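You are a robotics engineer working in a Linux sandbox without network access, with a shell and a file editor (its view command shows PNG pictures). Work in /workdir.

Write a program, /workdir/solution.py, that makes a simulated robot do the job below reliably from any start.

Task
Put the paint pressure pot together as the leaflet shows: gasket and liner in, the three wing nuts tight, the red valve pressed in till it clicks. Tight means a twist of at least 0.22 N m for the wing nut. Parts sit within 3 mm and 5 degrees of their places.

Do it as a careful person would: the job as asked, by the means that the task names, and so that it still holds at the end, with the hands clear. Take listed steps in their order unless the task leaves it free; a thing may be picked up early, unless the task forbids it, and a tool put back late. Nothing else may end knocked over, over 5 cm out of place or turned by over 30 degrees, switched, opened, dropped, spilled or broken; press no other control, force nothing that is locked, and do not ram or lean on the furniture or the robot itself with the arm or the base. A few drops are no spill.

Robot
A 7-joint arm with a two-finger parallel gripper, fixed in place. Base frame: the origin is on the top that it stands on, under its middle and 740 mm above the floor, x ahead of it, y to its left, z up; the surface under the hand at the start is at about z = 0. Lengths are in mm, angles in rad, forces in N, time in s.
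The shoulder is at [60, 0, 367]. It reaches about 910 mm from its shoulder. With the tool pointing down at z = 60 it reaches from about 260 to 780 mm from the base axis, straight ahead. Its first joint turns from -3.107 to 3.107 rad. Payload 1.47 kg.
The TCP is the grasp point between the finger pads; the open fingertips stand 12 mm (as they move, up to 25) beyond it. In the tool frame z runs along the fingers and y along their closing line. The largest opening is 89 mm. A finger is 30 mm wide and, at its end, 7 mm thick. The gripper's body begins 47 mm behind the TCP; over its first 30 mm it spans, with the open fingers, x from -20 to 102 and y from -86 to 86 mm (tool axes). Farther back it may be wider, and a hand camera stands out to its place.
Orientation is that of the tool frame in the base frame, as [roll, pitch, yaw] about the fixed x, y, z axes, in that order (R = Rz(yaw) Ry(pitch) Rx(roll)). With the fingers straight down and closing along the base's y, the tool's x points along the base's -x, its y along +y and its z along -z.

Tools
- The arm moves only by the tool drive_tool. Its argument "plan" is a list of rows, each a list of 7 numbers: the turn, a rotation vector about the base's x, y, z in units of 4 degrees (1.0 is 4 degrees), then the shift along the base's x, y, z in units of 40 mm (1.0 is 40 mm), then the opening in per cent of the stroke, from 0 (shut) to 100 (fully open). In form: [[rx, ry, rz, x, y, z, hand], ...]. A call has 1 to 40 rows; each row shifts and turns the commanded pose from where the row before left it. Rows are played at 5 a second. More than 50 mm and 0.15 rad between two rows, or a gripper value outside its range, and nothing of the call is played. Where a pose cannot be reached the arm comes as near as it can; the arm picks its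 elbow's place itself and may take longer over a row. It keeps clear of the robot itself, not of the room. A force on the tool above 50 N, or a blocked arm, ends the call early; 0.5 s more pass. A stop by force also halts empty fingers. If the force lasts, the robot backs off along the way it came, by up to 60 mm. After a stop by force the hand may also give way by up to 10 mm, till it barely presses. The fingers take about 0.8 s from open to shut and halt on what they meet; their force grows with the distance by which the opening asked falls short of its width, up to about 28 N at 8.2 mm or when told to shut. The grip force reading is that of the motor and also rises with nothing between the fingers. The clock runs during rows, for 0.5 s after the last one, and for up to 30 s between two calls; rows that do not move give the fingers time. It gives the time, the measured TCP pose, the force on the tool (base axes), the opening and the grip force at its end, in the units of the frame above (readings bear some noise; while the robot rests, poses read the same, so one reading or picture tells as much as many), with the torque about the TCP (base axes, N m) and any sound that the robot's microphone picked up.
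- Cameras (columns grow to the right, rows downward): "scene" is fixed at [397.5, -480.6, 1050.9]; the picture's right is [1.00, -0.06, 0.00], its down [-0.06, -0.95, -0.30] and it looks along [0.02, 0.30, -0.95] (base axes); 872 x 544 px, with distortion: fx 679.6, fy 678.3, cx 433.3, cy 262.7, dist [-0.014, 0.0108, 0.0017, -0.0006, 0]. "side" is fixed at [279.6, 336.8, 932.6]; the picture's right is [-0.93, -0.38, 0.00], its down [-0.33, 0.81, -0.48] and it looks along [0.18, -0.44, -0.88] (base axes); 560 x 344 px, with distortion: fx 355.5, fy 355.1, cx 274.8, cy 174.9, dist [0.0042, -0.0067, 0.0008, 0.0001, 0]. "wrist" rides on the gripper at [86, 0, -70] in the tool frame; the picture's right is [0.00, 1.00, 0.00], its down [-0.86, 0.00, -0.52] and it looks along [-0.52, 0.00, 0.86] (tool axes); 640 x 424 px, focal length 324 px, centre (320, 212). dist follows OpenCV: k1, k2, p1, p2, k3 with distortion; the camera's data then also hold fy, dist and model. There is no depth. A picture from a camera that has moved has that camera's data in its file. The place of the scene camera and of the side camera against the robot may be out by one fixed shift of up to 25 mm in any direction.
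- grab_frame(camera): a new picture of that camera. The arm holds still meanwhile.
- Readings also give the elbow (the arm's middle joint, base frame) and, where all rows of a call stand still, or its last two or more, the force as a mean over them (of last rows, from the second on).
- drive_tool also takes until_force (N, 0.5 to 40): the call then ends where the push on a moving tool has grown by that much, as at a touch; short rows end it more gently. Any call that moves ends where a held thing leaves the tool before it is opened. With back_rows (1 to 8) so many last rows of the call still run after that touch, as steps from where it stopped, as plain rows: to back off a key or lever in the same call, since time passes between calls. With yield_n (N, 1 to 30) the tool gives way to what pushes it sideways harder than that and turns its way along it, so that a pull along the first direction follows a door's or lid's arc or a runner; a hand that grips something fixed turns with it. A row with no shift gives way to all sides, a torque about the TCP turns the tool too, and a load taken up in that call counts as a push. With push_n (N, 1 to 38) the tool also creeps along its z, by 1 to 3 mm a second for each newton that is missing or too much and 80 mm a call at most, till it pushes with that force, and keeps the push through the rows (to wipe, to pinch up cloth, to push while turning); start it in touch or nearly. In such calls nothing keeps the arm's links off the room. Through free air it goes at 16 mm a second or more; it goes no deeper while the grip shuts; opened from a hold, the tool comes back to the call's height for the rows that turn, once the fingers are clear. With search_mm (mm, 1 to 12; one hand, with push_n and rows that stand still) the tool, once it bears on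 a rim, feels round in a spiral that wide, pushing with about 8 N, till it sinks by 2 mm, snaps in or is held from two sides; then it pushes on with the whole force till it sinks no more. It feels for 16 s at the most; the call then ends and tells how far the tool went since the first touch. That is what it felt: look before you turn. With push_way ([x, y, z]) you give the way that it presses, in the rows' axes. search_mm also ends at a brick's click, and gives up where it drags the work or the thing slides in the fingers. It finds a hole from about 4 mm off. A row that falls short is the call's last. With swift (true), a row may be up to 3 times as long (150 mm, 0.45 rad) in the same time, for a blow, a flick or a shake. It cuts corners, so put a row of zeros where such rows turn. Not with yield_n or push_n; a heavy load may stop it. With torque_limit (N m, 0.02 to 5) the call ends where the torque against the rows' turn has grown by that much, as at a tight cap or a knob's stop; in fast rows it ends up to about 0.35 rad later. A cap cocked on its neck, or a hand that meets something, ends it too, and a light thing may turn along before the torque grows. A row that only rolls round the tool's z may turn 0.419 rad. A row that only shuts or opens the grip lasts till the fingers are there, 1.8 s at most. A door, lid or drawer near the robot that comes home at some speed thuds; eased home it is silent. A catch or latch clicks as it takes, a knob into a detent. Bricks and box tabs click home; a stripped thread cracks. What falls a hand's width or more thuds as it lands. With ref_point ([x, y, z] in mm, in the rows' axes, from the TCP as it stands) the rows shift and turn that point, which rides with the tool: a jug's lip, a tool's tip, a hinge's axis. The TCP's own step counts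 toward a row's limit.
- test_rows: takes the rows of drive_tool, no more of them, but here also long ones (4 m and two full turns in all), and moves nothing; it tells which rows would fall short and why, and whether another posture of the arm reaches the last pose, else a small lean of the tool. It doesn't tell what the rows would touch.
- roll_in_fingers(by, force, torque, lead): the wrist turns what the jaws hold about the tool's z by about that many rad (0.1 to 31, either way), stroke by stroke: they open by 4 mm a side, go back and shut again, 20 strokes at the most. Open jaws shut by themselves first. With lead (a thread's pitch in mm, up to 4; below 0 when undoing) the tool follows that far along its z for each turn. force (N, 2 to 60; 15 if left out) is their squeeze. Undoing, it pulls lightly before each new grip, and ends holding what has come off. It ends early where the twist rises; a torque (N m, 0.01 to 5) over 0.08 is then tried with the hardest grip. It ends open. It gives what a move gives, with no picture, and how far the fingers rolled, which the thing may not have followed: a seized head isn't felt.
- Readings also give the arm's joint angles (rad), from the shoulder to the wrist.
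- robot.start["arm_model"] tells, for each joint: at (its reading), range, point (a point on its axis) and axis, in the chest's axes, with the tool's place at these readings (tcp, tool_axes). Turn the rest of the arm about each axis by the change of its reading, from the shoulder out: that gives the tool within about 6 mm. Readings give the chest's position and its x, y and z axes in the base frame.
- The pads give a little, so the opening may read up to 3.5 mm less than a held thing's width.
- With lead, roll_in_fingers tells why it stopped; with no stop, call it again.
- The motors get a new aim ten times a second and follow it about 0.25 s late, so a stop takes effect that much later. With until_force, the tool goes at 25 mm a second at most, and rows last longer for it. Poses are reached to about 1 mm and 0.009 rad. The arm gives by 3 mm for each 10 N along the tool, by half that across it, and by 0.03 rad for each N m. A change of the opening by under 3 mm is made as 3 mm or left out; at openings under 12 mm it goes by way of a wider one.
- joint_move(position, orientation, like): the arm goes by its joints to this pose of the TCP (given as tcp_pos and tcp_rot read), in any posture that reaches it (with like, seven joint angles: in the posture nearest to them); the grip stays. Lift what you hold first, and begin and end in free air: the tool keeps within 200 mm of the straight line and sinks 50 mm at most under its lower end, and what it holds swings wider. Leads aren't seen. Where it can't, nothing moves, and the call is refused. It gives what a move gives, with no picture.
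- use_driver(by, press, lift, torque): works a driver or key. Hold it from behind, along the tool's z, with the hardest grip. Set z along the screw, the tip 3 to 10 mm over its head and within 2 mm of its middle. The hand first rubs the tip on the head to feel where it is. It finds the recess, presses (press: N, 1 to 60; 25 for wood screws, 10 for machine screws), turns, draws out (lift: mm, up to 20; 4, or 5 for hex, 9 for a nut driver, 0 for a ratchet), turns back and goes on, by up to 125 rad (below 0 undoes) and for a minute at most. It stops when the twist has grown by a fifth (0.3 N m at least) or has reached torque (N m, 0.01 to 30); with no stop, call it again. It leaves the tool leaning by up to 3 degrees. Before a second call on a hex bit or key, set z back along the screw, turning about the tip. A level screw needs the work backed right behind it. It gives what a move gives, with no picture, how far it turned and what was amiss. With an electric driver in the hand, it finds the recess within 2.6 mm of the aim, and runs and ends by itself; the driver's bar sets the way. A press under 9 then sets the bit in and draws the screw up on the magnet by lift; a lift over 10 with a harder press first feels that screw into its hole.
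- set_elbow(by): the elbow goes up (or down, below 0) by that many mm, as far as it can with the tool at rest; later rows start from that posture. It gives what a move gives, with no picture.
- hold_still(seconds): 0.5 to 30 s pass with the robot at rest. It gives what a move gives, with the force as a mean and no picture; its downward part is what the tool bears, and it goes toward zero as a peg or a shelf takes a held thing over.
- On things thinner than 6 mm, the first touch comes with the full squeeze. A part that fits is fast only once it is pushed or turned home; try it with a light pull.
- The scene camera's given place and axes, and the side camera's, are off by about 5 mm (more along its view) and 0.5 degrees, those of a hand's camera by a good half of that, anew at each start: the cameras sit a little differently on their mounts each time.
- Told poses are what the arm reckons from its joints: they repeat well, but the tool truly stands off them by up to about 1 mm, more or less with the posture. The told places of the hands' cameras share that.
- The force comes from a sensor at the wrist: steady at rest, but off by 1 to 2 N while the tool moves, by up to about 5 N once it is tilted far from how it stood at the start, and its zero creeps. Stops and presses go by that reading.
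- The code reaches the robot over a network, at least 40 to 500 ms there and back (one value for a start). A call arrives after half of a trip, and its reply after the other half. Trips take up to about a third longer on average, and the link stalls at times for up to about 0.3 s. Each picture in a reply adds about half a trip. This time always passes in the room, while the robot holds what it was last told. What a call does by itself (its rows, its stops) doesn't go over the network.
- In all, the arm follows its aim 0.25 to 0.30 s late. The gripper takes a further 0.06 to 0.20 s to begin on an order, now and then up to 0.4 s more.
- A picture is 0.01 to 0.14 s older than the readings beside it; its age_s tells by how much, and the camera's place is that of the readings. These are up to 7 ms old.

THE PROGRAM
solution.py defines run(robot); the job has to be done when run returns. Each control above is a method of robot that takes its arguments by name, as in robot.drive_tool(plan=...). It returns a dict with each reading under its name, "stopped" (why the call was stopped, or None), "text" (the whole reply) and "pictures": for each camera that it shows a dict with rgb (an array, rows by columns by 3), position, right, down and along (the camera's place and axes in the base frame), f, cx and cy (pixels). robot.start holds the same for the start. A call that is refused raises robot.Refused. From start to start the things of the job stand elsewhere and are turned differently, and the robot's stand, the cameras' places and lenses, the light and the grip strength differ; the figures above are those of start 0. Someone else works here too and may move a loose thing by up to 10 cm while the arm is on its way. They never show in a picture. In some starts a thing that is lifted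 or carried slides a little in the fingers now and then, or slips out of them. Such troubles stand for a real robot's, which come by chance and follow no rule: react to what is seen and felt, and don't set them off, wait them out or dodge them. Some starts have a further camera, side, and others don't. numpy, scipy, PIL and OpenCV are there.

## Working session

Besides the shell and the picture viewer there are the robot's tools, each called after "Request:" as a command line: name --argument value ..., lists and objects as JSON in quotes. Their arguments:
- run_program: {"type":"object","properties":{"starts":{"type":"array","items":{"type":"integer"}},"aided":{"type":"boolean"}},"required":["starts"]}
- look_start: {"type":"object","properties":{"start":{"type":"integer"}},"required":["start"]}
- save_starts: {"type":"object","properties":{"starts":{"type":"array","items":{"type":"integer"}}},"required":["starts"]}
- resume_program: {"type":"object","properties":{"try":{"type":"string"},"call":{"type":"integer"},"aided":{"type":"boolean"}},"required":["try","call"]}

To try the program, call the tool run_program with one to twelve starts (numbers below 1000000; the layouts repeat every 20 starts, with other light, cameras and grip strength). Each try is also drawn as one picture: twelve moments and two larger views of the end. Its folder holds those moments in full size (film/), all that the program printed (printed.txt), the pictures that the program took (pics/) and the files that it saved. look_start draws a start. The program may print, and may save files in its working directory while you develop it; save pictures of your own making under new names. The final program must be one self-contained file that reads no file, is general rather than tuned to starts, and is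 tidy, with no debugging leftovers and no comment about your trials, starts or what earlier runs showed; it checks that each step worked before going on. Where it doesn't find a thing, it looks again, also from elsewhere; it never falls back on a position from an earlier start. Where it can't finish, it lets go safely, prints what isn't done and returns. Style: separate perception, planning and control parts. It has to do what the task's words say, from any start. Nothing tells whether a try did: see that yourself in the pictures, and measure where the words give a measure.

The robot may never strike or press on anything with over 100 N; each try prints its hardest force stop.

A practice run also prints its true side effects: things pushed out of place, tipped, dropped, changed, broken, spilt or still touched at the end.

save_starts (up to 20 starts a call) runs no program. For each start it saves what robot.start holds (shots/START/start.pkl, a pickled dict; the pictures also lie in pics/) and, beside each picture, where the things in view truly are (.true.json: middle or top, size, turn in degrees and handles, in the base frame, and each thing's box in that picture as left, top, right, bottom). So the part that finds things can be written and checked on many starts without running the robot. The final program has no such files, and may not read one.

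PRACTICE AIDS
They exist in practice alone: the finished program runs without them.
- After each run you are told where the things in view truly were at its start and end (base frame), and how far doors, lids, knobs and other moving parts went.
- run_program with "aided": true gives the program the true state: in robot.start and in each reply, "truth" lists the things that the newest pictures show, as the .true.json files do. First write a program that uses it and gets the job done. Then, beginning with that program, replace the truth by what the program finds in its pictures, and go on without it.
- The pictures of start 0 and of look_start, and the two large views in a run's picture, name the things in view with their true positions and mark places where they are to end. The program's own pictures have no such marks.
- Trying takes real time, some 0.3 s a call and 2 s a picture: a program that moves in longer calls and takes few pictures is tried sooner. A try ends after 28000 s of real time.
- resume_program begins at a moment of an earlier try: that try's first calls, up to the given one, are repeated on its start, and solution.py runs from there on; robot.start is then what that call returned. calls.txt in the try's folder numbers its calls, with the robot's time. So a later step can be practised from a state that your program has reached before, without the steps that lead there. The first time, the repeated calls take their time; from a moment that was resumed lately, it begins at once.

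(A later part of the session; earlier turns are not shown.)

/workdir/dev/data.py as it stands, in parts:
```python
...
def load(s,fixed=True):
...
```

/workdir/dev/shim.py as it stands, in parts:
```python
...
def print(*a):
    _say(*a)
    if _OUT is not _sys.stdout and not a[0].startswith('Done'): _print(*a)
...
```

```bash
cd /workdir && cat src/50_job.py
```

```text
# ======================================================================================
# The job
# ======================================================================================

SURVEYS = ((480, 450, range(-80, 81, 20)), (560, 400, range(70, -71, -20)), (330, 400, range(-75, 76, 30)))
ATTEMPTS = 9
FIRM, TIGHT = 0.25, 0.34
STROKE_END, NUT_OPENING = np.pi / 2, 46.0


class GaveUp(Exception):
    """The job cannot go on."""


@dataclass
class Load:
    """A part in the fingers: its pose in the tool frame, and the opening at which it is held."""
    part: Part
    thing: Thing
    handle: Handle
    held: np.ndarray
    width: float


class Job:
    def __init__(self, robot):
        self.driver, self.arm, self.bench = Driver(robot), Arm(robot.start), Bench()
        self.load, self.shunned = None, []

    # ---- getting about and looking ----

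    def planner(self, *left_out):
        things = self.bench.things(self.load and self.load.thing, *left_out)
        return Planner(self.arm, self.bench.mat, things, self.shunned)

    def balls(self):
        """Balls that stand for the hand and its load."""
        if not self.load:
            return hand_balls(self.driver.opening)
        hull = apply(self.load.held, self.load.thing.model.hull)
        return np.vstack([hand_balls(self.load.handle.width), np.c_[hull, np.full(len(hull), 2)]])

    def check_load(self):
        """Keeps track of the part in the fingers, and notices when it has left them."""
        load, width = self.load, self.driver.width
        if not load:
            return
        if load.handle is NUT_TIPS and NUT_HUB.fits(width):  # the wings have swung out from between the pads
            view, load.handle, load.width = self.driver.look(), NUT_HUB, width
            load.held = best_of(see_in_hand(view, NUT, load.held @ spin(a * DEG)) for a in range(30, 151, 15)).pose
        load.thing.pose = self.driver.tool @ load.held
        if width < (load.width + 2 * load.handle.squeeze) / 3:
            self.load = None
            self.bench.let_fall(load.thing)
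            raise Setback(f"the {load.thing.model.name} slipped out of the fingers")

    def travel(self, target):
        driver = self.driver
        for rise in (0, 70, 140):
            all(driver.swing_along(*leg) for leg in self.planner().route(driver.joints, target, self.balls(), rise))
            self.check_load()
            if driver.is_at(target, 6):
                return
        raise Setback("the arm finds no clear way")

    def look_from(self, tools, count=None):
        """Views from these tool poses, or from the first so many of them that the arm gets to."""
        views, load = [], self.load
        if not load:
            self.driver.grip(STROKE)
        for tool in itertools.islice(tools, count and count + 4):
            try:
                self.travel(tool)
                views.append(self.driver.look())
            except Setback:
                if self.load is not load:
                    raise
            if len(views) == count:
                break
        return views

    def inspect(self, thing, count, earlier=()):
        """Close views of a thing, from other sides than the earlier ones."""
        eyes, balls = [view.eye for view in earlier], self.balls() if self.load else hand_balls(STROKE)
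        return self.look_from(self.planner(thing).viewpoints(thing, eyes, self.driver.joints, balls), count)

    def survey(self):
        """Finds the pot, the fixtures and the parts, and learns the camera's error on the pot."""
        bench, views = self.bench, []
        for arc in SURVEYS:
            views += self.look_from(self.planner().overview(*arc))
            self.driver.camera.learn_mat(views)
            bench.fixtures[1:] = []
            bench.fixtures += bench.seek(LEAFLET, views)[:1]
            bench.pot = next((fit for fit in bench.seek(POT, views) if fit.support > FAINT), None)
            if bench.pot:
                break
        else:
            raise GaveUp("the pot is nowhere to be seen")
        bench.calibrate(views)
        bench.map_mat(views)
        bench.calibrate(views + self.inspect(bench.pot, 4))
        for model in (GASKET, LINER, LID):
            bench.note_loose(model, views)
        for model in (LID_BOARD, GASKET_BOARD):
            bench.fixtures += bench.seek(model, views)[:1]
        bench.note_loose(VALVE, views)
        bench.note_loose(NUT, views, len(STUDS))

    def searches(self, model):
        """Looks for a part from ever new places, pausing after each."""
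        yield
        for board in self.bench.fixtures[2:]:
            self.bench.note_loose(model, self.inspect(board, 3))
            yield
        for arc in SURVEYS:
            self.bench.note_loose(model, self.look_from(self.planner().overview(*arc)))
            yield
            self.bench.note_at_pot(model, self.inspect(self.bench.pot, 3))
            yield

    def locate(self, model):
        """A loose part of this kind, placed exactly by close views; the bench is searched anew if need be."""
        for _ in self.searches(model):
            for thing in [thing for thing in self.bench.loose if thing.model is model]:
                if thing in self.bench.loose and self.examine(thing):
                    return thing
                self.bench.forget(thing)
        raise GaveUp(f"no {model.name} is to be seen")

    def examine(self, thing):
        """Places a thing by close views, more of them if it has strayed or is tilted; False if it is not there."""
        views = []
        for _ in range(3):
            expected = thing.middle
            views = views[-2:] + self.inspect(thing, 2, views)
            if norm(expected - self.bench.pot.middle) < POT.radius:
                self.bench.place_pot(views, search=True)
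            self.bench.place(thing, views)
            plain = thing.support > SURE and tilt(thing.pose) < 2 * DEG
            if thing.support < POSSIBLE or ((plain or len(views) > 2) and norm(thing.middle - expected) < 35):
                break
        return thing.support > LIKELY

    # ---- taking and putting ----

    def take(self, part, thing, transfer):
        driver, handle, tool = self.driver, transfer.handle, thing.pose @ transfer.grasp
        doubted = any(norm((tool - other)[:3, 3]) < 30 for other in self.shunned)
        self.shunned.append(tool)
        driver.grip(handle.wide)
        self.travel(backed(tool, STAND_OFF))
        if not doubted and not self.bench.still_there(thing, driver.look()):
            raise Setback(f"the {thing.model.name} has moved")
        if not driver.approach(tool):
            raise Setback(f"the fingers did not get round the {thing.model.name}")
        held = inverse(driver.tool) @ thing.pose
        held[1, 3] = inverse(transfer.grasp)[1, 3]
        driver.grip(handle.squeeze)
        if not handle.fits(driver.width):
            raise Setback(f"the fingers missed the {thing.model.name}")
        self.load = Load(part, thing, handle, held, driver.width)
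        if not self.lift(transfer.lift):
            raise Setback(f"the {thing.model.name} is caught on something")

    def lift(self, shift):
        """Lifts the load by that shift; if something holds it back, it is put back and let go, and this gives False."""
        driver, start = self.driver, self.driver.tool
        free = driver.move(shifted(start, shift), until_force=TUG)
        self.check_load()
        if not free:
            driver.approach(start)
            self.check_load()
            self.release()
        return free

    def line_up(self, goal, height, keyed):
        """Holds the load that far above a goal in the pot's frame, by sight; gives the tool's pose for the goal."""
        driver, load, pot = self.driver, self.load, self.bench.pot
        for _ in range(3):
            view = driver.look()
            load.held = see_in_hand(view, load.thing.model, load.held).pose
            self.check_load()
            self.bench.place_pot([view])
            tool = aligned(pot.pose @ goal, load.thing.pose, keyed) @ inverse(load.held)
            near = driver.is_at(shifted(tool, EZ * height), 4)
            free = driver.move(shifted(tool, EZ * height), until_force=TOUCH)
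            self.check_load()
            if near or not free:
                break
        return tool

    def bring_over(self, goal):
        """Carries the load to a goal in the pot's frame, and makes sure that the pot is still there."""
        bench, load = self.bench, self.load
        self.travel(bench.pot.pose @ goal @ inverse(load.held))
        if not bench.place_pot([self.driver.look()]):
            if not any(bench.place_pot(self.inspect(bench.pot, count), search=True) for count in (2, 4)):
                raise Setback("the pot is not where it was")
            self.travel(bench.pot.pose @ goal @ inverse(load.held))

    def lower(self, tool, drop):
        """Lowers the load until it touches, stirring lightly if it catches; False if it stays over `drop` short."""
        driver = self.driver
        for radius in (0, 1.7, 1.7, 2.6, 1.2):
            if radius:
                driver.stir(shifted(tool, EZ * (driver.tool[2, 3] - tool[2, 3] - 2.5)), radius)
            driver.move(shifted(tool, -3 * EZ), step=3, until_force=TOUCH)
            self.check_load()
            if driver.tool[2, 3] - tool[2, 3] < drop + 3 * (radius > 0):
                return True
        return False

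    def release(self):
        load, self.load = self.load, None
        self.driver.grip(load.handle.loose)
        self.driver.move(backed(self.driver.tool, STAND_OFF))

    def insert(self, transfer):
        load, pot = self.load, self.bench.pot
        part, goal = load.part, inverse(pot.pose) @ transfer.goal
        for _ in range(2):
            self.bring_over(shifted(goal, EZ * part.stages[0]))
            tool = self.line_up(goal, part.stages[0], part.keyed)
            for height in part.stages[1:]:
                self.driver.move(shifted(tool, EZ * height), until_force=TOUCH)
                tool = self.line_up(goal, height, part.keyed)
            if self.lower(tool, part.drop):
                self.release()
            else:
                self.lift(EZ * (tool[2, 3] + part.stages[0] - self.driver.tool[2, 3]).clip(10))
            if not self.load:
                load.thing.pose = aligned(pot.pose @ goal, load.thing.pose, part.keyed)
                return
        if part.model is NUT:  # one that was lost may have landed on this stud
            self.bench.loose.insert(0, Thing(NUT, pot.pose @ goal, FAINT))
        raise Setback(f"the {part.model.name} does not go in")

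    def set_down(self, goal):
        load = self.load
        self.travel(shifted(goal, EZ * STAND_OFF) @ inverse(load.held))
        load.held = see_in_hand(self.driver.look(), load.thing.model, load.held).pose
        self.driver.move(shifted(goal, EZ * STAND_OFF) @ inverse(load.held))
        self.driver.move(shifted(goal, -EZ * 10) @ inverse(load.held), step=4, until_force=TOUCH)
        self.check_load()
        self.release()

    def nudge(self, thing, tool, shift):
        """Slides a part out into the open with the shut fingers."""
        driver = self.driver
        self.shunned.append(tool)
        driver.grip(0)
        self.travel(backed(tool, STAND_OFF))
        if not driver.approach(tool):
            raise Setback(f"the fingers did not get behind the {thing.model.name}")
        driver.move(shifted(tool, shift), until_force=TOUCH)
        thing.pose = shifted(thing.pose, (driver.tool - tool)[:3, 3])
        driver.move(backed(driver.tool, STAND_OFF))

    def recover(self):
        """After a setback: puts down whatever is in the fingers, and draws the hand back."""
        load = self.load
        if load:
            with contextlib.suppress(Setback):
                self.set_down(self.planner().rest_for(load.part, load.thing, load.handle, load.held))
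        if self.load:
            self.driver.move(shifted(self.driver.tool, -EZ * self.load.thing.hull[:, 2].min()), until_force=TOUCH)
            self.load.thing.pose = self.driver.tool @ self.load.held
            self.release()
        self.driver.grip(min(STROKE, max(self.driver.opening, round(self.driver.width) + 9)))
        self.driver.move(backed(self.driver.tool, STAND_OFF))

    def persist(self, attempt, *arguments):
        """Repeats an attempt, drawing back after each setback, until it gives a result."""
        for _ in range(ATTEMPTS):
            try:
                if result := attempt(*arguments):
                    return result
            except Setback as setback:
                print(f"Trying again: {setback}.")
                self.recover()
        raise GaveUp(f"{ATTEMPTS} attempts did not do it")

    def bring_on(self, part, place):
        """Looks at a part, and gives it if it sits in its seat; else takes it there, or to where it is handier."""
        thing = self.locate(part.model)
        seat = self.bench.pot.pose @ shifted(place, EZ * part.seat)
        if part.sits(thing, seat):
            return thing
        planner = self.planner(thing)
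        if transfer := planner.to_seat(part, thing, seat):
            self.take(part, thing, transfer)
            self.insert(transfer)
        elif transfer := planner.to_mat(part, thing):
            self.take(part, thing, transfer)
            self.set_down(transfer.goal)
        elif push := planner.push(thing):
            self.nudge(thing, *push)
        else:
            self.bench.put_last(thing)
            raise Setback(f"the {part.model.name} lies where the hand cannot get at it")
        return None

    def fit(self, part, place=pose()):
        """Brings a part to its seat over a place on the pot, and sees that it sits there."""
        self.shunned = []
        thing = self.persist(self.bring_on, part, place)
        self.bench.forget(thing)
        self.bench.fitted.append(thing)
        return thing

    # ---- the wing nuts ----

    def check_nut(self, nut):
        before = nut.pose
        if not self.examine(nut) or abs(norm((nut.pose - self.bench.pot.pose)[:2, 3]) - STUD_CIRCLE) > 3:
            nut.pose = before
            raise Setback("a wing nut is not to be seen on its stud")

    def reach_nut(self, nut):
        """Brings the open fingers down round a nut's hub, with room to turn it clockwise."""
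        tool = self.planner().over_nut(nut)
        self.driver.grip(NUT_OPENING)
        self.travel(backed(tool, STAND_OFF))
        if not self.driver.approach(tool):
            raise Setback("the fingers did not get round the wing nut")
        return tool

    def leave_nut(self, nut):
        nut.pose = aligned(nut.pose, self.driver.tool @ pose(rotation=DOWN), 0)
        self.driver.grip(NUT_OPENING)
        self.driver.move(backed(self.driver.tool, STAND_OFF))

    def run_down(self, nut, lid):
        """Looks at a nut, and tells whether it is just clear of the lid's lug; if not, spins it down to there."""
        self.check_nut(nut)
        driver, slack = self.driver, (inverse(lid.pose) @ nut.pose)[2, 3] - LUG_HEIGHT
        if slack < 1.6:
            return True
        self.reach_nut(nut)
        angle, free = 2 * np.pi * (slack - 0.6) / PITCH, True
        while free and angle > 0.5:
            stroke = min(angle, STROKE_END - driver.joints[6])
            sink, angle = PITCH * stroke / (2 * np.pi), angle - stroke
            free = driver.ratchet(stroke, np.pi * (angle > 0.5), sink, TIGHT)
            nut.pose = shifted(nut.pose, -EZ * sink)
        self.leave_nut(nut)
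        return False

    def feels_tight(self, zero):
        """Turns on in small steps until the resting hand feels the twist of a tight nut."""
        before = FIRM
        for _ in range(20):
            self.driver.roll(0.035)
            twist = self.driver.twist - zero
            if (before + twist) / 2 > TIGHT:
                return True
            before = twist
        return False

    def tighten(self, nut, rate):
        self.check_nut(nut)
        driver, centre = self.driver, self.reach_nut(nut)
        for _ in range(10):
            zero = driver.twist
            driver.grip(0)
            free = driver.roll(STROKE_END + 0.3 - driver.joints[6], rate, torque_limit=FIRM)
            if not free and self.feels_tight(zero):
                self.leave_nut(nut)
                return True
            driver.grip(NUT_OPENING)
            driver.roll(-np.pi * (driver.joints[6] > 0.7) - 0.3 * (not free))
            driver.move(aligned(centre, driver.aim, 0))
        raise GaveUp("a wing nut does not get tight")

    def fit_nuts(self):
        """Runs all three nuts down, then goes round them twice, as each takes some load off the others."""
        lid, nuts = self.bench.fitted[-1], []
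        for stud in STUDS:
            nuts.append(self.fit(NUT_PART, stud))
            self.persist(self.run_down, nuts[-1], lid)
        for rate, nut in itertools.product((0.07, 0.04), nuts):
            self.persist(self.tighten, nut, rate)

    # ---- the valve ----

    def press(self, valve):
        """Presses the valve with the shut fingertips until it has clicked."""
        driver, tool = self.driver, self.planner().on_valve(valve)
        driver.grip(0)
        self.travel(backed(tool, 25))
        for force in (28, 36):
            driver.move(backed(tool, 4))
            driver.move(backed(tool, -22), step=1.5, until_force=force)
            driver.move(backed(tool, 25))
            if any("snap" in sound or "click" in sound for sound in driver.sounds):
                return True
        raise GaveUp("the valve does not click")

    def fit_valve(self):
        self.driver.sounds.clear()
        self.persist(self.press, self.fit(VALVE_PART))

    def withdraw(self):
        with contextlib.suppress(Setback):
            self.recover()
            self.travel(next(self.planner().overview(450, 430, [self.driver.joints[0] / DEG])))


def run(robot):
    job = Job(robot)
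    steps = [("finding the parts", job.survey),
             ("the gasket", lambda: job.fit(GASKET_PART)),
             ("the liner", lambda: job.fit(LINER_PART)),
             ("the lid", lambda: job.fit(LID_PART)),
             ("the wing nuts", job.fit_nuts),
             ("the valve", job.fit_valve)]
    try:
        while steps:
            steps[0][1]()
            print(f"Done: {steps.pop(0)[0]}.")
    except (GaveUp, Setback) as reason:
        print(f"Stopped, as {reason}. Not done: {', '.join(name for name, _ in steps)}.")
    job.withdraw()
```

```bash
cd /workdir && cat src/25_bench.py && cat dev/t_route.py dev/t_dry.py dev/all.sh && ls dev
```

```text
def aligned(frame, other, period):
    """A frame turned about its own z, by whole periods or (period 0) freely, to come nearest to another."""
    r = frame[:3, :3].T @ other[:3, :3]
    twist = np.arctan2(r[1, 0] - r[0, 1], r[0, 0] + r[1, 1])
    return frame @ spin(twist - wrap(twist, period) if period else twist)


def see_in_hand(view, model, held):
    """The fit, in the tool frame, of a part that the fingers are thought to hold at that pose.

    One picture tells little about the distance, so a slide downward is taken to be likelier than any other shift.
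    """
    finder, expected, closing = Finder([view], []), view.tool @ held, view.tool[:3, 1]
    down = unit(closing * closing[2] - EZ)
    axes = np.array([np.cross(closing, down), closing, down])
    slack, sags = (BY_ITS_WALL, range(-21, 22, 7)) if model is GASKET else (IN_FINGERS, [0])

    def likelihood(fit):
        slide = np.clip((fit.middle - apply(expected, model.middle)) @ down, 0, 10)
        stray = mismatch(model, fit.pose, shifted(expected, slide * down))
        return fit.support - (0.7 * stray + 0.1 * slide) / model.radius

    fits = [finder.refine(model, shifted(expected, slide * down), 1.5, slack, axes) for slide in np.arange(0, 10, 1.5)]
    if max(map(likelihood, fits)) < SURE:
        pads, turns = EZ * (fingertip(view.opening) - 10), grid(sags, range(-30, 31, 5), [0]) * DEG
        starts = view.tool @ [turned(held, rot(turn), pads) for turn in turns]
        shifts = grid(np.arange(-10, 11), [0], np.arange(-6, 13, 3)) @ axes
        evidence = finder.evidence(model, starts, shifts, 1.5)
        for column in {len(starts) // 2, *np.argsort(-evidence.max(0))[:4]}:
            start = shifted(starts[column], shifts[evidence[:, column].argmax()])
            fits.append(finder.refine(model, start, 2.5, slack, axes))
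    fit = finder.refine(model, max(fits, key=likelihood).pose, 1, slack, axes)
    return Thing(model, inverse(view.tool) @ fit.pose, fit.support)


class Bench:
    """What is known of the bench: its bare mat, the fixtures, the pot, the parts on it and the loose ones."""

    def __init__(self):
        self.mat, self.pot = None, None
        self.fixtures, self.fitted, self.loose = [Thing(ROBOT_FOOT, pose(), 1)], [], []

    def things(self, *left_out):
        everything = (*self.fixtures, self.pot, *self.fitted, *self.loose)
        return [thing for thing in everything if thing and thing.support > POSSIBLE and thing not in left_out]

    def forget(self, thing):
        self.loose = [other for other in self.loose if other is not thing]

    def put_last(self, thing):
        self.loose.sort(key=lambda other: other is thing)

    def map_mat(self, views):
        """Notes the places where most views that show them show bare mat."""
        places = grid(*(np.arange(low, high, MAT_CELL) for low, high in BENCH), [0])
        votes = np.zeros(len(places))
        for view in views:
            pixels, depth = view.project(places)
            seen = view.unhidden(view.cover([]), pixels, depth)
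            x, y = np.rint(pixels[seen]).astype(int).T
            votes[seen] += cv2.blur(view.colours[..., MAT].astype(np.float32), (7, 7))[y, x] - 0.5
        bare = (votes > 0).reshape(len(np.unique(places[:, 0])), -1)
        self.mat = places[ndimage.binary_opening(bare, np.ones((5, 5))).ravel()]

    def seek(self, model, views, region=BENCH, wanted=1, left_out=()):
        """Fits of a model in a region of the bench, the best first: upright if that will do, else at any tilt."""
        finder = Finder(views, self.things(*left_out))
        if not len(model.tilts):
            return finder.find(model, region, peaks=3)
        fits = []
        for tilts in ([0], [0, *model.tilts]):
            if sum(fit.support > SURE for fit in fits) < wanted:
                fits = distinct(fits + finder.find(model, region, LOW_LIFTS, tilts, 12 if model is NUT else 4, wanted))
        return fits

    def note_loose(self, model, views, wanted=1):
        fits = self.seek(model, views, wanted=wanted)
        self.loose += [fit for fit in fits[:wanted + 1] if fit.support > FAINT]

    def strays(self, model, views, point, left_out=()):
        """Fits of a part that has fallen or rolled away from a point, be it onto the pot; the best first."""
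        finder, top = Finder(views, self.things(*left_out)), around(self.pot.middle, STUD_CIRCLE + 5)
        fits = self.seek(model, views, around(point, STRAY), left_out=left_out)
        for tilts in ([0], model.tilts) if norm((point - self.pot.middle)[:2]) < POT.radius else ():
            if not any(fit.support > SURE for fit in fits):
                fits += finder.find(model, top, HIGH_LIFTS, tilts)
        return [fit for fit in distinct(fits) if fit.support > POSSIBLE]

    def note_at_pot(self, model, views):
        self.loose += self.strays(model, views, self.pot.middle)[:2]

    def let_fall(self, thing):
        """Takes a thing to have dropped straight down onto whatever is under it."""
        others, thing.support = self.things(thing), FAINT
        while thing.hull[:, 2].min() > 0 and all(other.distance(thing.hull).min() > -1 for other in others):
            thing.pose = shifted(thing.pose, -2 * EZ)

    def calibrate(self, views):
        """Fits the pot and the camera's error together."""
        finder = Finder(views, [])
        for reach in (8, 3):
            self.pot = finder.refine(POT, self.pot.pose, reach, LEVEL, calibrate=True)

    def _fit_pot(self, views, frame):
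        """A fit of the pot that starts from this pose, with all that is on it taken along."""
        moved = [Thing(thing.model, frame @ inverse(self.pot.pose) @ thing.pose) for thing in self.fitted]
        return Finder(views, self.things(self.pot, *self.fitted) + moved).refine(POT, frame, 3, LEVEL)

    def _turn_pot(self, views, fit):
        """A fit at the same place, with the pot and all that is on it turned as the views show them."""
        finder, pot = Finder(views, self.things(self.pot, *self.fitted)), self.pot
        frames = pose(fit.pose[:3, 3], pot.pose[:3, :3]) @ [spin(angle * DEG) for angle in np.arange(-60, 60, 1.5)]
        evidence = sum(finder.evidence(thing.model, frames @ inverse(pot.pose) @ thing.pose, np.zeros((1, 3)), 2)
                       for thing in (pot, *self.fitted) if thing.model.period)
        return self._fit_pot(views, frames[evidence.argmax()])

    def place_pot(self, views, search=False):
        """Follows the pot, with all that is on it, in new views; False if they do not show it."""
        pot, fit = self.pot, self._fit_pot(views, self.pot.pose)
        if search and fit.support < CERTAIN:
            found = self.seek(POT, views, around(fit.middle, 2 * STRAY), left_out=(pot, *self.fitted))
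            fit = best_of([fit, *(self._turn_pot(views, other) for other in found[:1])])
            fit = best_of([fit, self._turn_pot(views, fit)])
        if fit.support > (POSSIBLE if search else LIKELY):
            motion, pot.pose = fit.pose @ inverse(pot.pose), fit.pose
            for thing in self.fitted:
                thing.pose = motion @ thing.pose
        return fit.support > LIKELY

    def place(self, thing, views):
        """Fits a part, and the things beside it, to close views; it is sought farther off if it has gone."""
        for other in self.fixtures[1:] + self.loose:
            if other is not thing and other.distance(thing.middle[None])[0] < thing.model.radius + 40:
                slack = FREE if len(other.model.tilts) else LEVEL
                fit = Finder(views, self.things(other)).refine(other.model, other.pose, 3, slack)
                if fit.support > LIKELY or other in self.loose:
                    other.pose, other.support = fit.pose, fit.support
        model, finder = thing.model, Finder(views, self.things(thing))
        lifts = thing.hull[:, 2].min() + np.array([-6, 0, 6])
        fit = finder.refine(model, thing.pose, 3)
        for tilts in ([0], [0, *model.tilts]):
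            if fit.support < CERTAIN:
                fit = best_of([fit, *finder.find(model, around(thing.middle, 1), lifts, tilts)])
        if fit.support < SURE:
            fit = best_of([fit, *self.strays(model, views, thing.middle, (thing,))])
        fit = finder.polish(fit)
        thing.pose, thing.support = self.grounded(fit), fit.support
        self.loose = [other for other in self.loose
                      if other is thing or other.support > LIKELY or norm(other.middle - thing.middle) > model.radius]

    def grounded(self, fit):
        """The pose of a fit, raised if it seems to be sunk into the mat or the top of a board."""
        low = fit.hull[fit.hull[:, 2].argmin()]
        boards = any(thing.distance(np.array([[*low[:2], BOARD_TOP / 2]]))[0] < -2 for thing in self.fixtures)
        sunk = BOARD_TOP * (boards and low[2] > BOARD_TOP / 2) - low[2]
        return shifted(fit.pose, EZ * np.clip(sunk, 0, 3))

    def still_there(self, thing, view):
        fit = Finder([view], self.things(thing)).refine(thing.model, thing.pose, 1.5, LEVEL)
        return fit.support > POSSIBLE and norm(fit.middle - thing.middle) < 2
from t_state import *
start,out=pickle.load(open('/workdir/tmp/route81.pkl','rb')); arm=Arm(start)
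def pas(self,path,load):
    places=self.arm.forward(path)[0][:,:3,3]; gone=norm(places-places[[0,-1],None]); c,r=self.arm.balls(path,load); ok=True
    for k,room in enumerate(self._rooms(c,r)):
        b=room.argmin(1); room=room.min(1); need=(np.minimum(room[[0,-1],None]-1,5)+0.1*gone).min(0,initial=20); i=(room-need).argmin()
        if room[i]<need[i]: ok=False; print('    obst',k,'i',i,len(path),places[i],'room %.1f need %.1f'%(room[i],need[i]),'ends',room[[0,-1]],'ball',c[i,b[i]],r[b[i]])
    return ok
if len(sys.argv)>1: Planner._passable=pas
for n,mat,things,j,t,l,rise in out[::3]:
    P=Planner(arm,mat,[Thing(MODELS[a],b,c) for a,b,c in things]); print(n,t[:3,3],t[:3,2],t[:3,0],arm.solve(t[None]),arm.range[:,3])
    print([p[-1,:3,3] for p,q in P.route(j,t,l,rise)])
"""The whole job on a kinematic robot with perfect sight: reports setbacks and the least true clearance of swings."""
from t_plan import *
import data,warnings
warnings.simplefilter('ignore')
class Fake:
    class Refused(Exception): pass
    def __init__(s,start):
        s.start=start; s.arm=Arm(start); s.arm.range=s.arm.range+[[-0.15],[0.15]]; s.arm.stretch/=0.98; s.q=np.array(start['joint angles']); s.T=s.arm.forward(s.q[None])[0][0]; s.w=89; s.n=0; s.dq=0; s.worst=(99,''); s.notes=[]; s.obj=0; s.top=(0,'')
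    def rd(s): return {'tcp_pos':s.T[:3,3].copy(),'tcp_rot':Rotation.from_matrix(s.T[:3,:3]).as_euler('xyz'),'joint angles':s.q,'gripper_width':s.w,'moment':[0,0,0],'stopped':None,'heard':'snap'}
    def joint_move(s,position,orientation,like):
        T=pose(position,Rotation.from_euler('xyz',orientation).as_matrix()); path=np.linspace(s.q,like,40); j=s.job; s.n+=1; s.dq+=np.abs(s.q-like).max()
        c,r=s.arm.balls(path,j.balls()); P=s.arm.forward(path)[0][:,:3,3]
        if P[:,2].min()<min(P[0,2],P[-1,2])-45: s.notes.append('SINK')
        if j.load: s.top=max(s.top,(round(apply(s.arm.forward(path)[0]@j.load.held,j.load.thing.model.hull)[...,2].min(1).max()),s.step))
        for t in s.truth.things(j.load and j.load.thing):
            d=(t.distance(c.reshape(-1,3)).reshape(c.shape[:2])-r).min() if norm(c-t.middle).min()<t.model.radius+90 else 99
            if d<s.worst[0]: s.worst=(round(float(d),1),t.model.name,s.step)
        s.q,s.T=np.array(like),T; return s.rd()
    def drive_tool(s,plan,**k):
        for r in plan: s.T=pose(s.T[:3,3]+40*np.array(r[3:6]),rot(4*DEG*np.array(r[:3]))@s.T[:3,:3]); s.w=max(r[6]*.89,s.obj)
        q,ok=s.arm.solve(s.T[None],s.q[None]); s.q=q[0]
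        if not ok[0]: s.notes.append('SHORT '+s.step)
        return s.rd()
    def grab_frame(s,camera):
        C=s.T@CAMERA; return {'pictures':{'wrist':dict(rgb=np.zeros((4,4,3),np.uint8),position=C[:3,3],right=C[:3,0],down=C[:3,1],along=C[:3,2],f=324,cx=320,cy=212)}}
data.see_in_hand=lambda v,m,h: Thing(m,h,1)
Bench.place_pot=lambda *a,**k: True; Bench.still_there=lambda *a: True
class Dry(Job):
    def examine(j,t):
        if tilt(t.pose)<30*DEG and t.model is NUT and getattr(t,'put',0): t.pose=pose(t.middle*[1,1,0]); t.put=0
        n=2 if tilt(t.pose)<.05 else 4; v=j.inspect(t,n)
        if len(v)<n: j.R.notes.append('%d views %s'%(len(v),t.model.name))
        elif angle_between(v[0].eye-t.middle,v[1].eye-t.middle)<25*DEG: j.R.notes.append('alike '+t.model.name)
        return True
    def take(j,p,t,tr):
        j.R.obj=tr.handle.width
        if tr.cost>1.2: j.R.notes.append('%s:w%.0f c%.1f %.0f/%.0f'%(t.model.name,tr.handle.width,tr.cost,lean_of(t.pose@tr.grasp)/DEG,lean_of(tr.goal@tr.grasp)/DEG))
        Job.take(j,p,t,tr)
    def set_down(j,g): t=j.load.thing; Job.set_down(j,g); t.pose=g; t.put=1
    def release(j): Job.release(j); j.R.obj=0
    def run_down(j,n,l): j.reach_nut(n); j.leave_nut(n); n.pose=shifted(n.pose,-7.5*EZ); return True
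    def tighten(j,n,r):
        if r>.05: j.check_nut(n); j.reach_nut(n); j.leave_nut(n)
        return True
def make(s):
    R=Fake(pickle.load(open(f'/workdir/shots/{s}/start.pkl','rb'))); j=Dry(R); j.R=R; R.job=j; R.truth=b=bench_of(s)
    for t in b.loose:
        if t.model is LINER and tilt(t.pose)>2.5: t.pose=turned(t.pose,rot(t.pose[:3,0]*np.pi),t.middle)
        t.pose=b.grounded(t)
    return R,j
if __name__=='__main__':
  for s in [int(a) for a in sys.argv[1:]] or ALL:
    R,j=make(s); t0=time.time(); R.step='survey'; print(s)
    n=[len(j.look_from(j.planner().overview(*SURVEYS[0])))]; j.bench=R.truth
    n+=[len(j.inspect(t,4)) for t in (j.bench.pot,*[t for t in j.bench.fixtures if 'board' in t.model.name])]+[len(j.look_from(j.planner().overview(*a))) for a in SURVEYS]
    try:
        for R.step,f in (('gasket',lambda:j.fit(GASKET_PART)),('liner',lambda:j.fit(LINER_PART)),('lid',lambda:j.fit(LID_PART)),('nuts',j.fit_nuts),('valve',j.fit_valve),('end',j.withdraw)): f()
    except (GaveUp,Setback) as e: R.notes.append('STOP %s'%e)
    print('  dry',n,R.n,'%.0f rad'%R.dq,R.worst,R.top,R.notes,'%.0fs'%(time.time()-t0),flush=True)
python3 $1 12 20 21 22 23 24 25 26 27 28 > /workdir/tmp/o1 2>&1 &  python3 $1 29 30 31 33 34 35 36 37 38 39 > /workdir/tmp/o2 2>&1; wait
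cat /workdir/tmp/o1 /workdir/tmp/o2 | awk '/^[0-9]/{s=$1;next}{print $1,$2,s,$0}' | sed 's/  */ /g' | sort -s -k1,1 | cut -d' ' -f3- | cut -c1-${2:-110}
all.sh
brief.sh
build.sh
calls.py
collect.py
data.py
ed.py
exp_valve.py
explib.py
m1.py
m2.py
meas.py
mont.py
replay.py
shapes_old.py
shim.py
showshots.py
states.py
t_close.py
t_drop.py
t_drop2.py
t_dry.py
t_exec.py
t_flip.py
t_hand.py
t_hand2.py
t_handshape.py
t_hard.py
t_leaf.py
t_lift.py
t_misc.py
t_plan.py
t_refuse.py
t_route.py
t_state.py
t_survey.py
truths.py
v.py
```

```bash
cd /workdir && grep -n "ROBOT_FOOT" -A8 src/10_shapes.py | head -40; ls runs 2>/dev/null | tail -3; ls; cat dev/brief.sh dev/calls.py
```

```text
262:ROBOT_FOOT = Model("robot's foot", [
263-    block(-140, 130, 340, 55, 100, BLACK, pose((0, 40, 0))), tube(0, 130, 0, 55, GREY),
264-    tube(0, 63, 100, 300, GREY, pose((60, 0, 0)))], 360, 10)
026_start86
026_start87
026_start88
__pycache__
dev
pics
runs
shots
solution.py
src
start0
tmp
f=/workdir/runs/$1/trace.txt; [ -f $f ] || f=/workdir/runs/$1/printed.txt
grep -v -e 'stops so far' -e 'place_pot True' -e 'torque grew' -e '] take w' $f | sed -e 's/  */ /g' -e 's/ c[0-9]* w[0-9]*\]/]/' -e 's/wing nut/nut/' -e 's/ lift \[ 0. 0. [0-9.]*\]//' -e 's/ goal .*//' | cut -c1-${2:-150}
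import pickle,sys,numpy as np
np.set_printoptions(suppress=True,precision=2,linewidth=200)
s,log=pickle.load(open(f'/workdir/runs/{sys.argv[1]}/log.pkl','rb'))
for a,b in zip(sys.argv[2::2],sys.argv[3::2]):
  for i in range(int(a)-1,int(b)):
    n,k,o=log[i]
    if isinstance(o,str): print(i+1,n,{a:np.round(b,2) for a,b in k.items()},o); continue
    if n=='grab_frame': print(i+1,'pic',[(u['name'][-9:],*u['centre'][:2],u['yaw']) for u in o.get('truth') or [] if u['name'][-9:] in('lid board','ssure pot','t leaflet')]); continue
    print(i+1,n[:5],len(k.get('plan',[])) or np.round(k.get('position',[])),o['time_s'],o['tcp_pos'],np.array(o['joint angles']),o['gripper_width'],o['ft_force'],o['moment'][2],(o['stopped'] or '')[:30])
```

```bash
cd /workdir && ls runs/026_start67 runs/026_start67/film | head -40; python3 dev/calls.py 026_start67 150 163; cat dev/t_plan.py | head -30; python3 -c "
import pickle
s=pickle.load(open('shots/20/start.pkl','rb'))
print(s['arm_model'])"
```

```text
runs/026_start67:
calls.txt
film
film.png
log.pkl
pics
printed.txt
solution.py
trace.txt

runs/026_start67/film:
00_0s.png
01_76s.png
02_114s.png
03_198s.png
04_288s.png
05_458s.png
06_634s.png
07_928s.png
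08_1084s.png
09_1337s.png
10_1564s.png
11_1878s.png
150 joint [765. 327. 119.] 328.4 [765.2, 326.7, 119.4] [ 0.71  1.14 -0.37  1.11 -0.    0.51  2.86] 43.5 [0.1, 0.3, 0.3] -0.04 
151 pic [('ssure pot', 468.0, 135.0, -13.0), ('lid board', 710.0, 192.0, 1.0), ('t leaflet', 394.0, 489.0, -1.0)]
152 drive 3 331.6 [787.7, 324.8, 80.4] [ 0.64  1.33 -0.36  0.85  0.01  0.57  2.85] 43.5 [0.0, 0.1, 0.5] -0.03 
153 drive 1 333.1 [787.7, 324.5, 80.0] [ 0.64  1.33 -0.36  0.85  0.01  0.56  2.85] 25.5 [0.0, 0.5, 0.6] -0.04 
154 drive 6 337.9 [787.9, 324.6, 182.9] [ 0.66  1.12 -0.37  0.95  0.02  0.67  2.8 ] 25.5 [-0.1, 0.3, -2.1] -0.05 
155 joint [763. 314. 317.] 340.1 [763.1, 313.3, 317.2] [ 0.56  0.81 -0.14  1.06 -0.25  0.86  2.86] 25.5 [0.5, -0.1, -1.3] 0.0 
156 joint [738. 303. 452.] 341.4 [738.4, 303.0, 452.3] [ 0.54  0.7  -0.07  0.86 -0.27  1.16  2.79] 25.5 [-0.2, 0.2, -2.4] -0.03 
157 joint [685. 262. 794.] 343.2 [686.3, 261.6, 793.6] [-0.21  0.21  0.69  1.21 -0.    0.48  2.81] 25.2 [-0.6, 0.8, -1.0] -0.15 
158 joint [543. 397. 855.] 347.1 [542.3, 397.6, 854.7] [-1.11 -0.31  1.72  1.43  1.04 -0.17  2.06] 25.2 [-0.7, 0.8, -1.6] -0.18 
159 joint [650. 381. 457.] 348.6 [560.6, 401.3, 813.1] [-1.24 -0.35  1.87  1.48  1.03 -0.3   2.08] 25.2 [-2.2, 3.4, 0.0] -0.4 the arm was blocked (hand on s
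160 joint [568. 361. 710.] 350.4 [563.7, 398.5, 812.6] [-1.24 -0.37  1.84  1.48  1.06 -0.28  2.09] 25.2 [-0.2, 0.8, -1.8] -0.16 the arm was blocked; the comma
161 joint_move {'position': array([508.53, 286.28, 610.27]), 'like': array([-1.6 , -1.85,  0.8 ,  2.44, -0.32, -1.17,  1.58]), 'orientation': array([ 1.01, -0.87,  2.4 ])} it found no way there; nothing moved
162 drive 40 351.9 [565.3, 395.2, 812.8] [-1.25 -0.36  1.85  1.48  1.03 -0.3   2.07] 25.2 [-1.1, 1.4, -1.9] -0.23 stopped in row 2: the arm was 
163 joint [556. 264. 666.] 354.7 [555.1, 264.6, 666.4] [-0.42 -0.48  0.8   2.23  0.05 -0.22  2.24] 25.2 [-0.5, 0.4, -1.8] -0.11 
from data import *
PARTS={GASKET:GASKET_PART,LINER:LINER_PART,LID:LID_PART,NUT:NUT_PART,VALVE:VALVE_PART}
def bench_of(s):
    f=f'/workdir/tmp/bench{s}.pkl'; M={m.name:m for m in(POT,GASKET,LINER,LID,NUT,VALVE,LID_BOARD,GASKET_BOARD,LEAFLET)}
    if not os.path.exists(f):
        vs,T=load(s); b=Bench(); b.map_mat(vs[:9])
        for t in T:
            if t.t['tilt']:
                c=np.array(t.t['centre'],float); cv=[v for v in vs[9:] if norm(v.project(c)[0]-v.centre)<70]; F=Finder(cv,[])
                t.pose=F.refine(t.model,F.find(t.model,around(c,60),(0,9,18),np.r_[0,t.model.tilts],peaks=2)[0].pose,2).pose
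        pickle.dump((b.mat,[(t.model.name,t.pose) for t in T]),open(f,'wb'))
    b=Bench(); b.mat,T=pickle.load(open(f,'rb'))
    for n,p in T:
        t=Thing(M[n],p,1)
        if t.model is POT: b.pot=t
        elif t.model in PARTS: b.loose.append(t)
        else: b.fixtures.append(t)
    return b
def describe(arm,t,tr):
    if tr is None: return 'NONE'
    a,c=t.pose@tr.grasp,tr.goal@tr.grasp; q=arm.solve(np.array([a,c]))[0]
    return 'w%.0f cost %.2f lean %.0f/%.0f tipz %.1f j7 %.1f/%.1f j3 %.1f/%.1f lift %s'%(tr.handle.width,tr.cost,lean_of(a)/DEG,lean_of(c)/DEG,apply(tr.grasp,EZ*fingertip(tr.handle.width))[2],q[0,6],q[1,6],q[0,2],q[1,2],tr.lift.round())
if __name__=='__main__':
  for s in [int(a) for a in sys.argv[1:]] or ALL:
    b=bench_of(s); start=pickle.load(open(f'/workdir/shots/{s}/start.pkl','rb')); arm=Arm(start); print(s); k=0
    for m,part in PARTS.items():
        for t in [t for t in b.loose if t.model is m]:
            seat=b.pot.pose@(STUDS[k] if m is NUT else pose())@pose(EZ*part.seat); k+=m is NUT
            t.pose=b.grounded(t); t0=time.time(); P=Planner(arm,b.mat,b.things(t)); vp=P.viewpoints(t,2,[],arm.at,hand_balls(STROKE)); t1=time.time()
            for _ in range(3):
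{'at': [1.71007, -0.49672, -1.1034, 2.12983, -0.46356, 1.28229, -2.34084], 'range': [[-3.05433, 3.05433], [-2.02458, 2.05949], [-3.05433, 3.05433], [-0.05236, 3.15905], [-3.05433, 3.05433], [-1.65806, 3.10669], [-3.05433, 3.05433]], 'point': [[60.0, 0.0, 0.0], [60.0, 0.0, 0.0], [79.4, -138.3, 257.6], [122.9, -111.2, 268.9], [390.0, 114.7, 238.1], [390.0, 114.7, 238.1], [443.2, 169.0, 141.1]], 'axis': [[0.0, 0.0, 1.0], [-0.9903, -0.1388, 0.0], [0.0661, -0.4719, 0.8792], [-0.5552, 0.7147, 0.4254], [0.6678, 0.688, -0.2843], [-0.7183, 0.6957, -0.0037], [0.0029, -0.0024, -1.0]], 'slides': [False, False, False, False, False, False, False], 'tcp': [443.6, 168.7, -8.7], 'tool_axes': [[-1.0, -0.0006, -0.0029], [-0.0006, 1.0, -0.0024], [0.0029, -0.0024, -1.0]]}
```

```bash
cd /workdir && python3 - <<'E'
import pickle
s,log=pickle.load(open('runs/026_start67/log.pkl','rb'))
for i in (158,159,161): print(log[i][2]['text'][:900]); print()
E
tail -30 runs/026_start67/printed.txt | cut -c1-300
```

```text
time_s: 348.6
tcp_pos: [560.6, 401.3, 813.1]
tcp_rot: [-0.995, 1.178, -0.588]
ft_force: [-2.2, 3.4, 0.0]
moment: [-0.01, 0.4, -0.4]
gripper_width: 25.2
grip_force: 27.6
joint angles: [-1.241, -0.346, 1.866, 1.484, 1.035, -0.298, 2.082]
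elbow: [71.0, 123.9, 638.0]
the wrist leant on something, up to 76 N
chest position: [0.0, -0.1, 367.0]
chest axes: [[1.0, 0.0001, 0.0], [-0.0001, 1.0, 0.0], [0.0, 0.0, 1.0]]
stops so far: 1
stopped: the arm was blocked (hand on something outside); the commanded pose is now the measured one

time_s: 350.4
tcp_pos: [563.7, 398.5, 812.6]
tcp_rot: [-0.998, 1.178, -0.606]
ft_force: [-0.2, 0.8, -1.8]
moment: [-0.01, 0.23, -0.16]
gripper_width: 25.2
grip_force: 27.7
joint angles: [-1.239, -0.368, 1.838, 1.477, 1.058, -0.283, 2.086]
elbow: [68.9, 127.9, 635.1]
the wrist leant on something, up to 38 N
chest position: [0.0, -0.2, 367.0]
chest axes: [[1.0, 0.0, 0.0], [0.0, 1.0, 0.0001], [0.0, -0.0001, 1.0]]
stops so far: 2
stopped: the arm was blocked; the commanded pose is now the measured one

time_s: 351.9
tcp_pos: [565.3, 395.2, 812.8]
tcp_rot: [-1.017, 1.148, -0.639]
ft_force: [-1.1, 1.4, -1.9]
moment: [0.0, 0.26, -0.23]
gripper_width: 25.2
grip_force: 27.7
joint angles: [-1.248, -0.365, 1.848, 1.484, 1.033, -0.302, 2.073]
elbow: [70.0, 128.1, 635.9]
joints allow a turn about the tool's z of: [1.396, -6.283]
the wrist leant on something, up to 33 N
chest position: [0.0, -0.2, 367.0]
chest axes: [[1.0, 0.0, -0.0001], [0.0, 1.0, 0.0], [0.0001, 0.0, 1.0]]
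stops so far: 3
stopped in row 2: the arm was blocked; the commanded pose is now the measured one

Trying again: the arm finds no clear way.
Trying again: the pot is not where it was.
Trying again: the pot is not where it was.
Trying again: the pot is not where it was.
Trying again: the pot is not where it was.
Trying again: the pot is not where it was.
Trying again: the pot is not where it was.
Trying again: the pot is not where it was.
Trying again: the pot is not where it was.
Trying again: the pot is not where it was.
Stopped, as 9 attempts did not do it. Not done: the valve.
```

View /workdir/runs/026_start67/film.png

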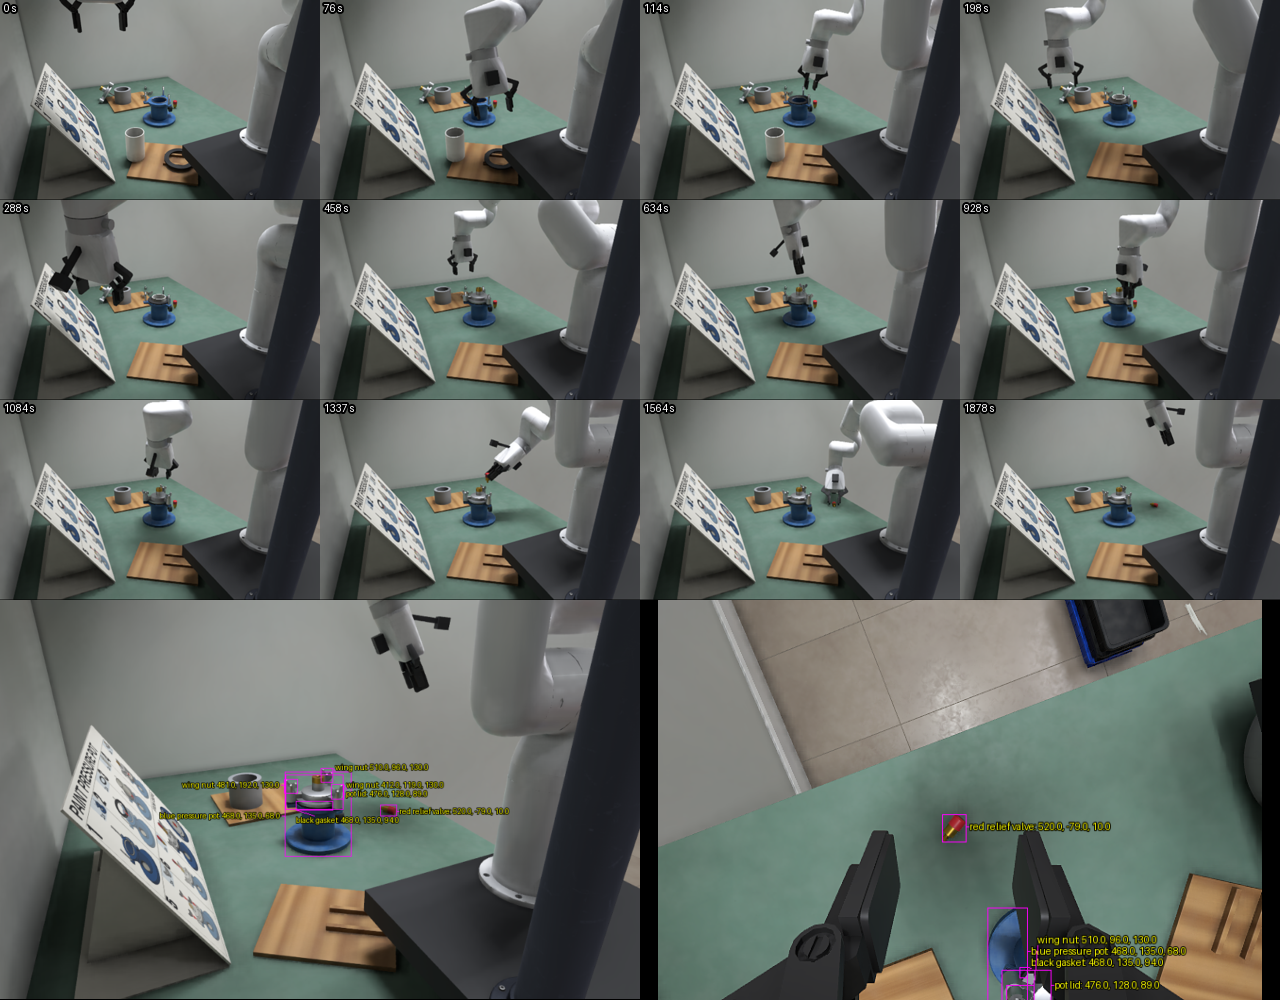

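```bash
cd /workdir && python3 - <<'E'
import pickle,glob,numpy as np,os
np.set_printoptions(suppress=True,precision=0)
seen={}
for f in sorted(glob.glob('shots/*/start.pkl')):
    s=pickle.load(open(f,'rb')); seen[int(f.split('/')[1])]={k:np.array(v['position']) for k,v in s['pictures'].items() if k!='wrist'}
import json
for d in sorted(glob.glob('runs/*')):
    n=int(d.split('start')[1].split('_')[0])
    if n in seen: continue
    seen[n]={}
    for f in glob.glob(d+'/pics/000_s*.json'):
        j=json.load(open(f))
        if 'position' in j: seen[n][os.path.basename(f)[4:-5]]=np.array(j['position'])
for n in sorted(seen,key=lambda n:(n%20,n)): print(n,n%20,seen[n])
E
ls runs/026_start67/pics | head -5
```

```text
0 0 {'scene': array([ 398., -481., 1051.]), 'side': array([280., 337., 933.])}
20 0 {'scene': array([-425.,  -11.,  389.]), 'side': array([ 380., -484., 1049.])}
60 0 {'scene': array([-416.,  -55.,  456.]), 'side': array([ 581., -705.,  910.])}
80 0 {'scene': array([-769.,  -44.,  562.]), 'side': array([ 358., -813.,  849.])}
1 1 {'scene': array([-64., 618., 395.]), 'side': array([ 555., -550.,  916.])}
21 1 {'scene': array([-128.,  541.,  512.]), 'side': array([ 472., -565., 1325.])}
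41 1 {'scene': array([-103.,  546.,  539.]), 'side': array([ 456., -666.,  858.])}
61 1 {'scene': array([  2., 642., 425.]), 'side': array([ 394., -453., 1000.])}
81 1 {'scene': array([-107.,  574.,  462.]), 'side': array([ 388., -698.,  839.])}
2 2 {'scene': array([ 504.,  -89., 1009.]), 'side': array([880., 453., 880.])}
22 2 {'scene': array([-347.,  482.,  370.]), 'side': array([850., -72., 880.])}
82 2 {'scene': array([-1005.,    20.,   866.]), 'side': array([ 875., -128.,  834.])}
3 3 {'scene': array([ 63., 671., 509.]), 'side': array([ 295., -815.,  759.])}
23 3 {'scene': array([-264.,  441.,  500.]), 'side': array([ 505., -607.,  949.])}
43 3 {'scene': array([-276.,  418.,  516.]), 'side': array([ 329., -807.,  773.])}
63 3 {'scene': array([140., 711., 465.]), 'side': array([ 422., -389., 1065.])}
83 3 {'scene': array([-267.,  470.,  421.]), 'side': array([-127.,  673., 1040.])}
4 4 {'scene': array([-168., -473.,  394.]), 'side': array([-403.,  261., 1005.])}
24 4 {'scene': array([-242., -373.,  367.]), 'side': array([ 919., -284.,  874.])}
44 4 {'scene': array([-260.,  330.,  528.]), 'side': array([ 892., -386.,  830.])}
64 4 {'scene': array([-257.,  332.,  534.]), 'side': array([ 850., -336.,  888.])}
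84 4 {'scene': array([-156., -488.,  390.]), 'side': array([-335.,  -94., 1091.])}
5 5 {'scene': array([-525.,  554.,  446.]), 'side': array([ 396., -690.,  888.])}
25 5 {'scene': array([-231.,  375.,  382.]), 'side': array([164., 432., 818.])}
85 5 {'scene': array([-230.,  376.,  381.]), 'side': array([ 595., -626.,  927.])}
6 6 {'scene': array([  60., -631.,  557.]), 'side': array([132., 406., 792.])}
26 6 {'scene': array([-58., 472., 537.]), 'side': array([ 372., -444., 1041.])}
46 6 {'scene': array([-37., 522., 446.]), 'side': array([-186., -122.,  820.])}
66 6 {'scene': array([-269.,  756.,  579.]), 'side': array([ 264., -234., 1063.])}
86 6 {'scene': array([-71., 481., 489.]), 'side': array([ 505., -456., 1027.])}
7 7 {'scene': array([-313.,  407.,  398.]), 'side': array([ 632.,  -65., 1088.])}
27 7 {'scene': array([-308.,  391.,  444.]), 'side': array([ 678., -137., 1064.])}
67 7 {'scene': array([-268.,  479.,  444.]), 'side': array([ 608.,  -61., 1092.])}
87 7 {'scene': array([-317.,  274.,  530.]), 'side': array([ 886., -272.,  938.])}
8 8 {'scene': array([-264.,  475.,  361.]), 'side': array([ 429., -410., 1022.])}
28 8 {'scene': array([ 25., 712., 349.]), 'side': array([-639.,  282., 1411.])}
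48 8 {'scene': array([-390.,  826.,  480.]), 'side': array([ 269., -302., 1050.])}
88 8 {'scene': array([ 79., 704., 482.]), 'side': array([ 238., -458., 1366.])}
9 9 {'scene': array([120., 749., 447.]), 'side': array([ 390., -414., 1060.])}
29 9 {'scene': array([-118.,  576.,  577.]), 'side': array([ 469., -673.,  897.])}
10 10 {'scene': array([-330.,  605.,  586.]), 'side': array([-531.,   41.,  778.])}
30 10 {'scene': array([ 14., 464., 476.]), 'side': array([-179., -106.,  704.])}
50 10 {'scene': array([-147.,  300.,  476.]), 'side': array([ 525., -698.,  857.])}
70 10 {'scene': array([-48., 403., 495.]), 'side': array([ 270., -186., 1021.])}
11 11 {'scene': array([-388.,  276.,  455.]), 'side': array([ 669.,   54., 1023.])}
31 11 {'scene': array([-310.,  524.,  503.]), 'side': array([-62., -82., 856.])}
51 11 {'scene': array([-1057.,   516.,   733.]), 'side': array([911., -12., 885.])}
71 11 {'scene': array([-345.,  399.,  523.]), 'side': array([ 801., -133.,  905.])}
12 12 {'scene': array([ 71., 744., 375.]), 'side': array([ 164., -408., 1443.])}
32 12 {'scene': array([ 93., 710., 532.]), 'side': array([ 242., -366., 1101.])}
72 12 {'scene': array([-596., 1165.,  640.]), 'side': array([ 382., -604., 1406.])}
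13 13 {'scene': array([-115.,  819.,  706.]), 'side': array([-204.,  111.,  728.])}
33 13 {'scene': array([-230.,  796.,  588.]), 'side': array([ 373., -493., 1019.])}
53 13 {'scene': array([-123.,  403.,  572.]), 'side': array([ 310., -221., 1079.])}
73 13 {'scene': array([-159.,  437.,  425.]), 'side': array([ 479., -786.,  816.])}
14 14 {'scene': array([-207.,  606.,  442.]), 'side': array([  75.,  -37., 1070.])}
34 14 {'scene': array([-236.,  601.,  346.]), 'side': array([ 440., -540., 1361.])}
54 14 {'scene': array([-70., 695., 472.]), 'side': array([ 136., -411., 1387.])}
74 14 {'scene': array([-273.,  535.,  447.]), 'side': array([-229.,  113.,  864.])}
15 15 {'scene': array([-84., 685., 553.]), 'side': array([ 153.,  -54., 1060.])}
35 15 {'scene': array([-396.,  410.,  460.]), 'side': array([-229.,  893.,  828.])}
55 15 {'scene': array([-302.,  572.,  382.]), 'side': array([-193.,   71.,  904.])}
75 15 {'scene': array([-205., 1018.,  619.]), 'side': array([ 326., -544.,  878.])}
16 16 {'scene': array([ 389., -491.,  711.]), 'side': array([  10.,  619., 1102.])}
36 16 {'scene': array([-46., 532., 572.]), 'side': array([-195.,  -45.,  863.])}
56 16 {'scene': array([-52., 547., 532.]), 'side': array([ 254., -281., 1070.])}
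76 16 {'scene': array([-159.,  509.,  427.]), 'side': array([ 441., -674.,  906.])}
17 17 {'scene': array([-197.,  898.,  635.]), 'side': array([ 405., -342., 1102.])}
37 17 {'scene': array([-254.,  388.,  557.]), 'side': array([-296., 1136., 1038.])}
57 17 {'scene': array([-313.,  392.,  381.]), 'side': array([255., 412., 942.])}
77 17 {'scene': array([-150.,  554.,  436.]), 'side': array([ 382., -433., 1070.])}
18 18 {'scene': array([230., 594., 399.]), 'side': array([   6., -289., 1074.])}
38 18 {'scene': array([  52., -636.,  711.]), 'side': array([413., 425., 722.])}
78 18 {'scene': array([ 29., 535., 544.]), 'side': array([   7., -492., 1047.])}
19 19 {'scene': array([501., 407., 528.]), 'side': array([-114., -740.,  841.])}
39 19 {'scene': array([119., 467., 435.]), 'side': array([ -54., -714.,  889.])}
79 19 {'scene': array([172., 489., 356.]), 'side': array([-114., -767.,  827.])}
000_scene.json
000_scene.png
000_side.json
000_side.png
000_wrist.json
```

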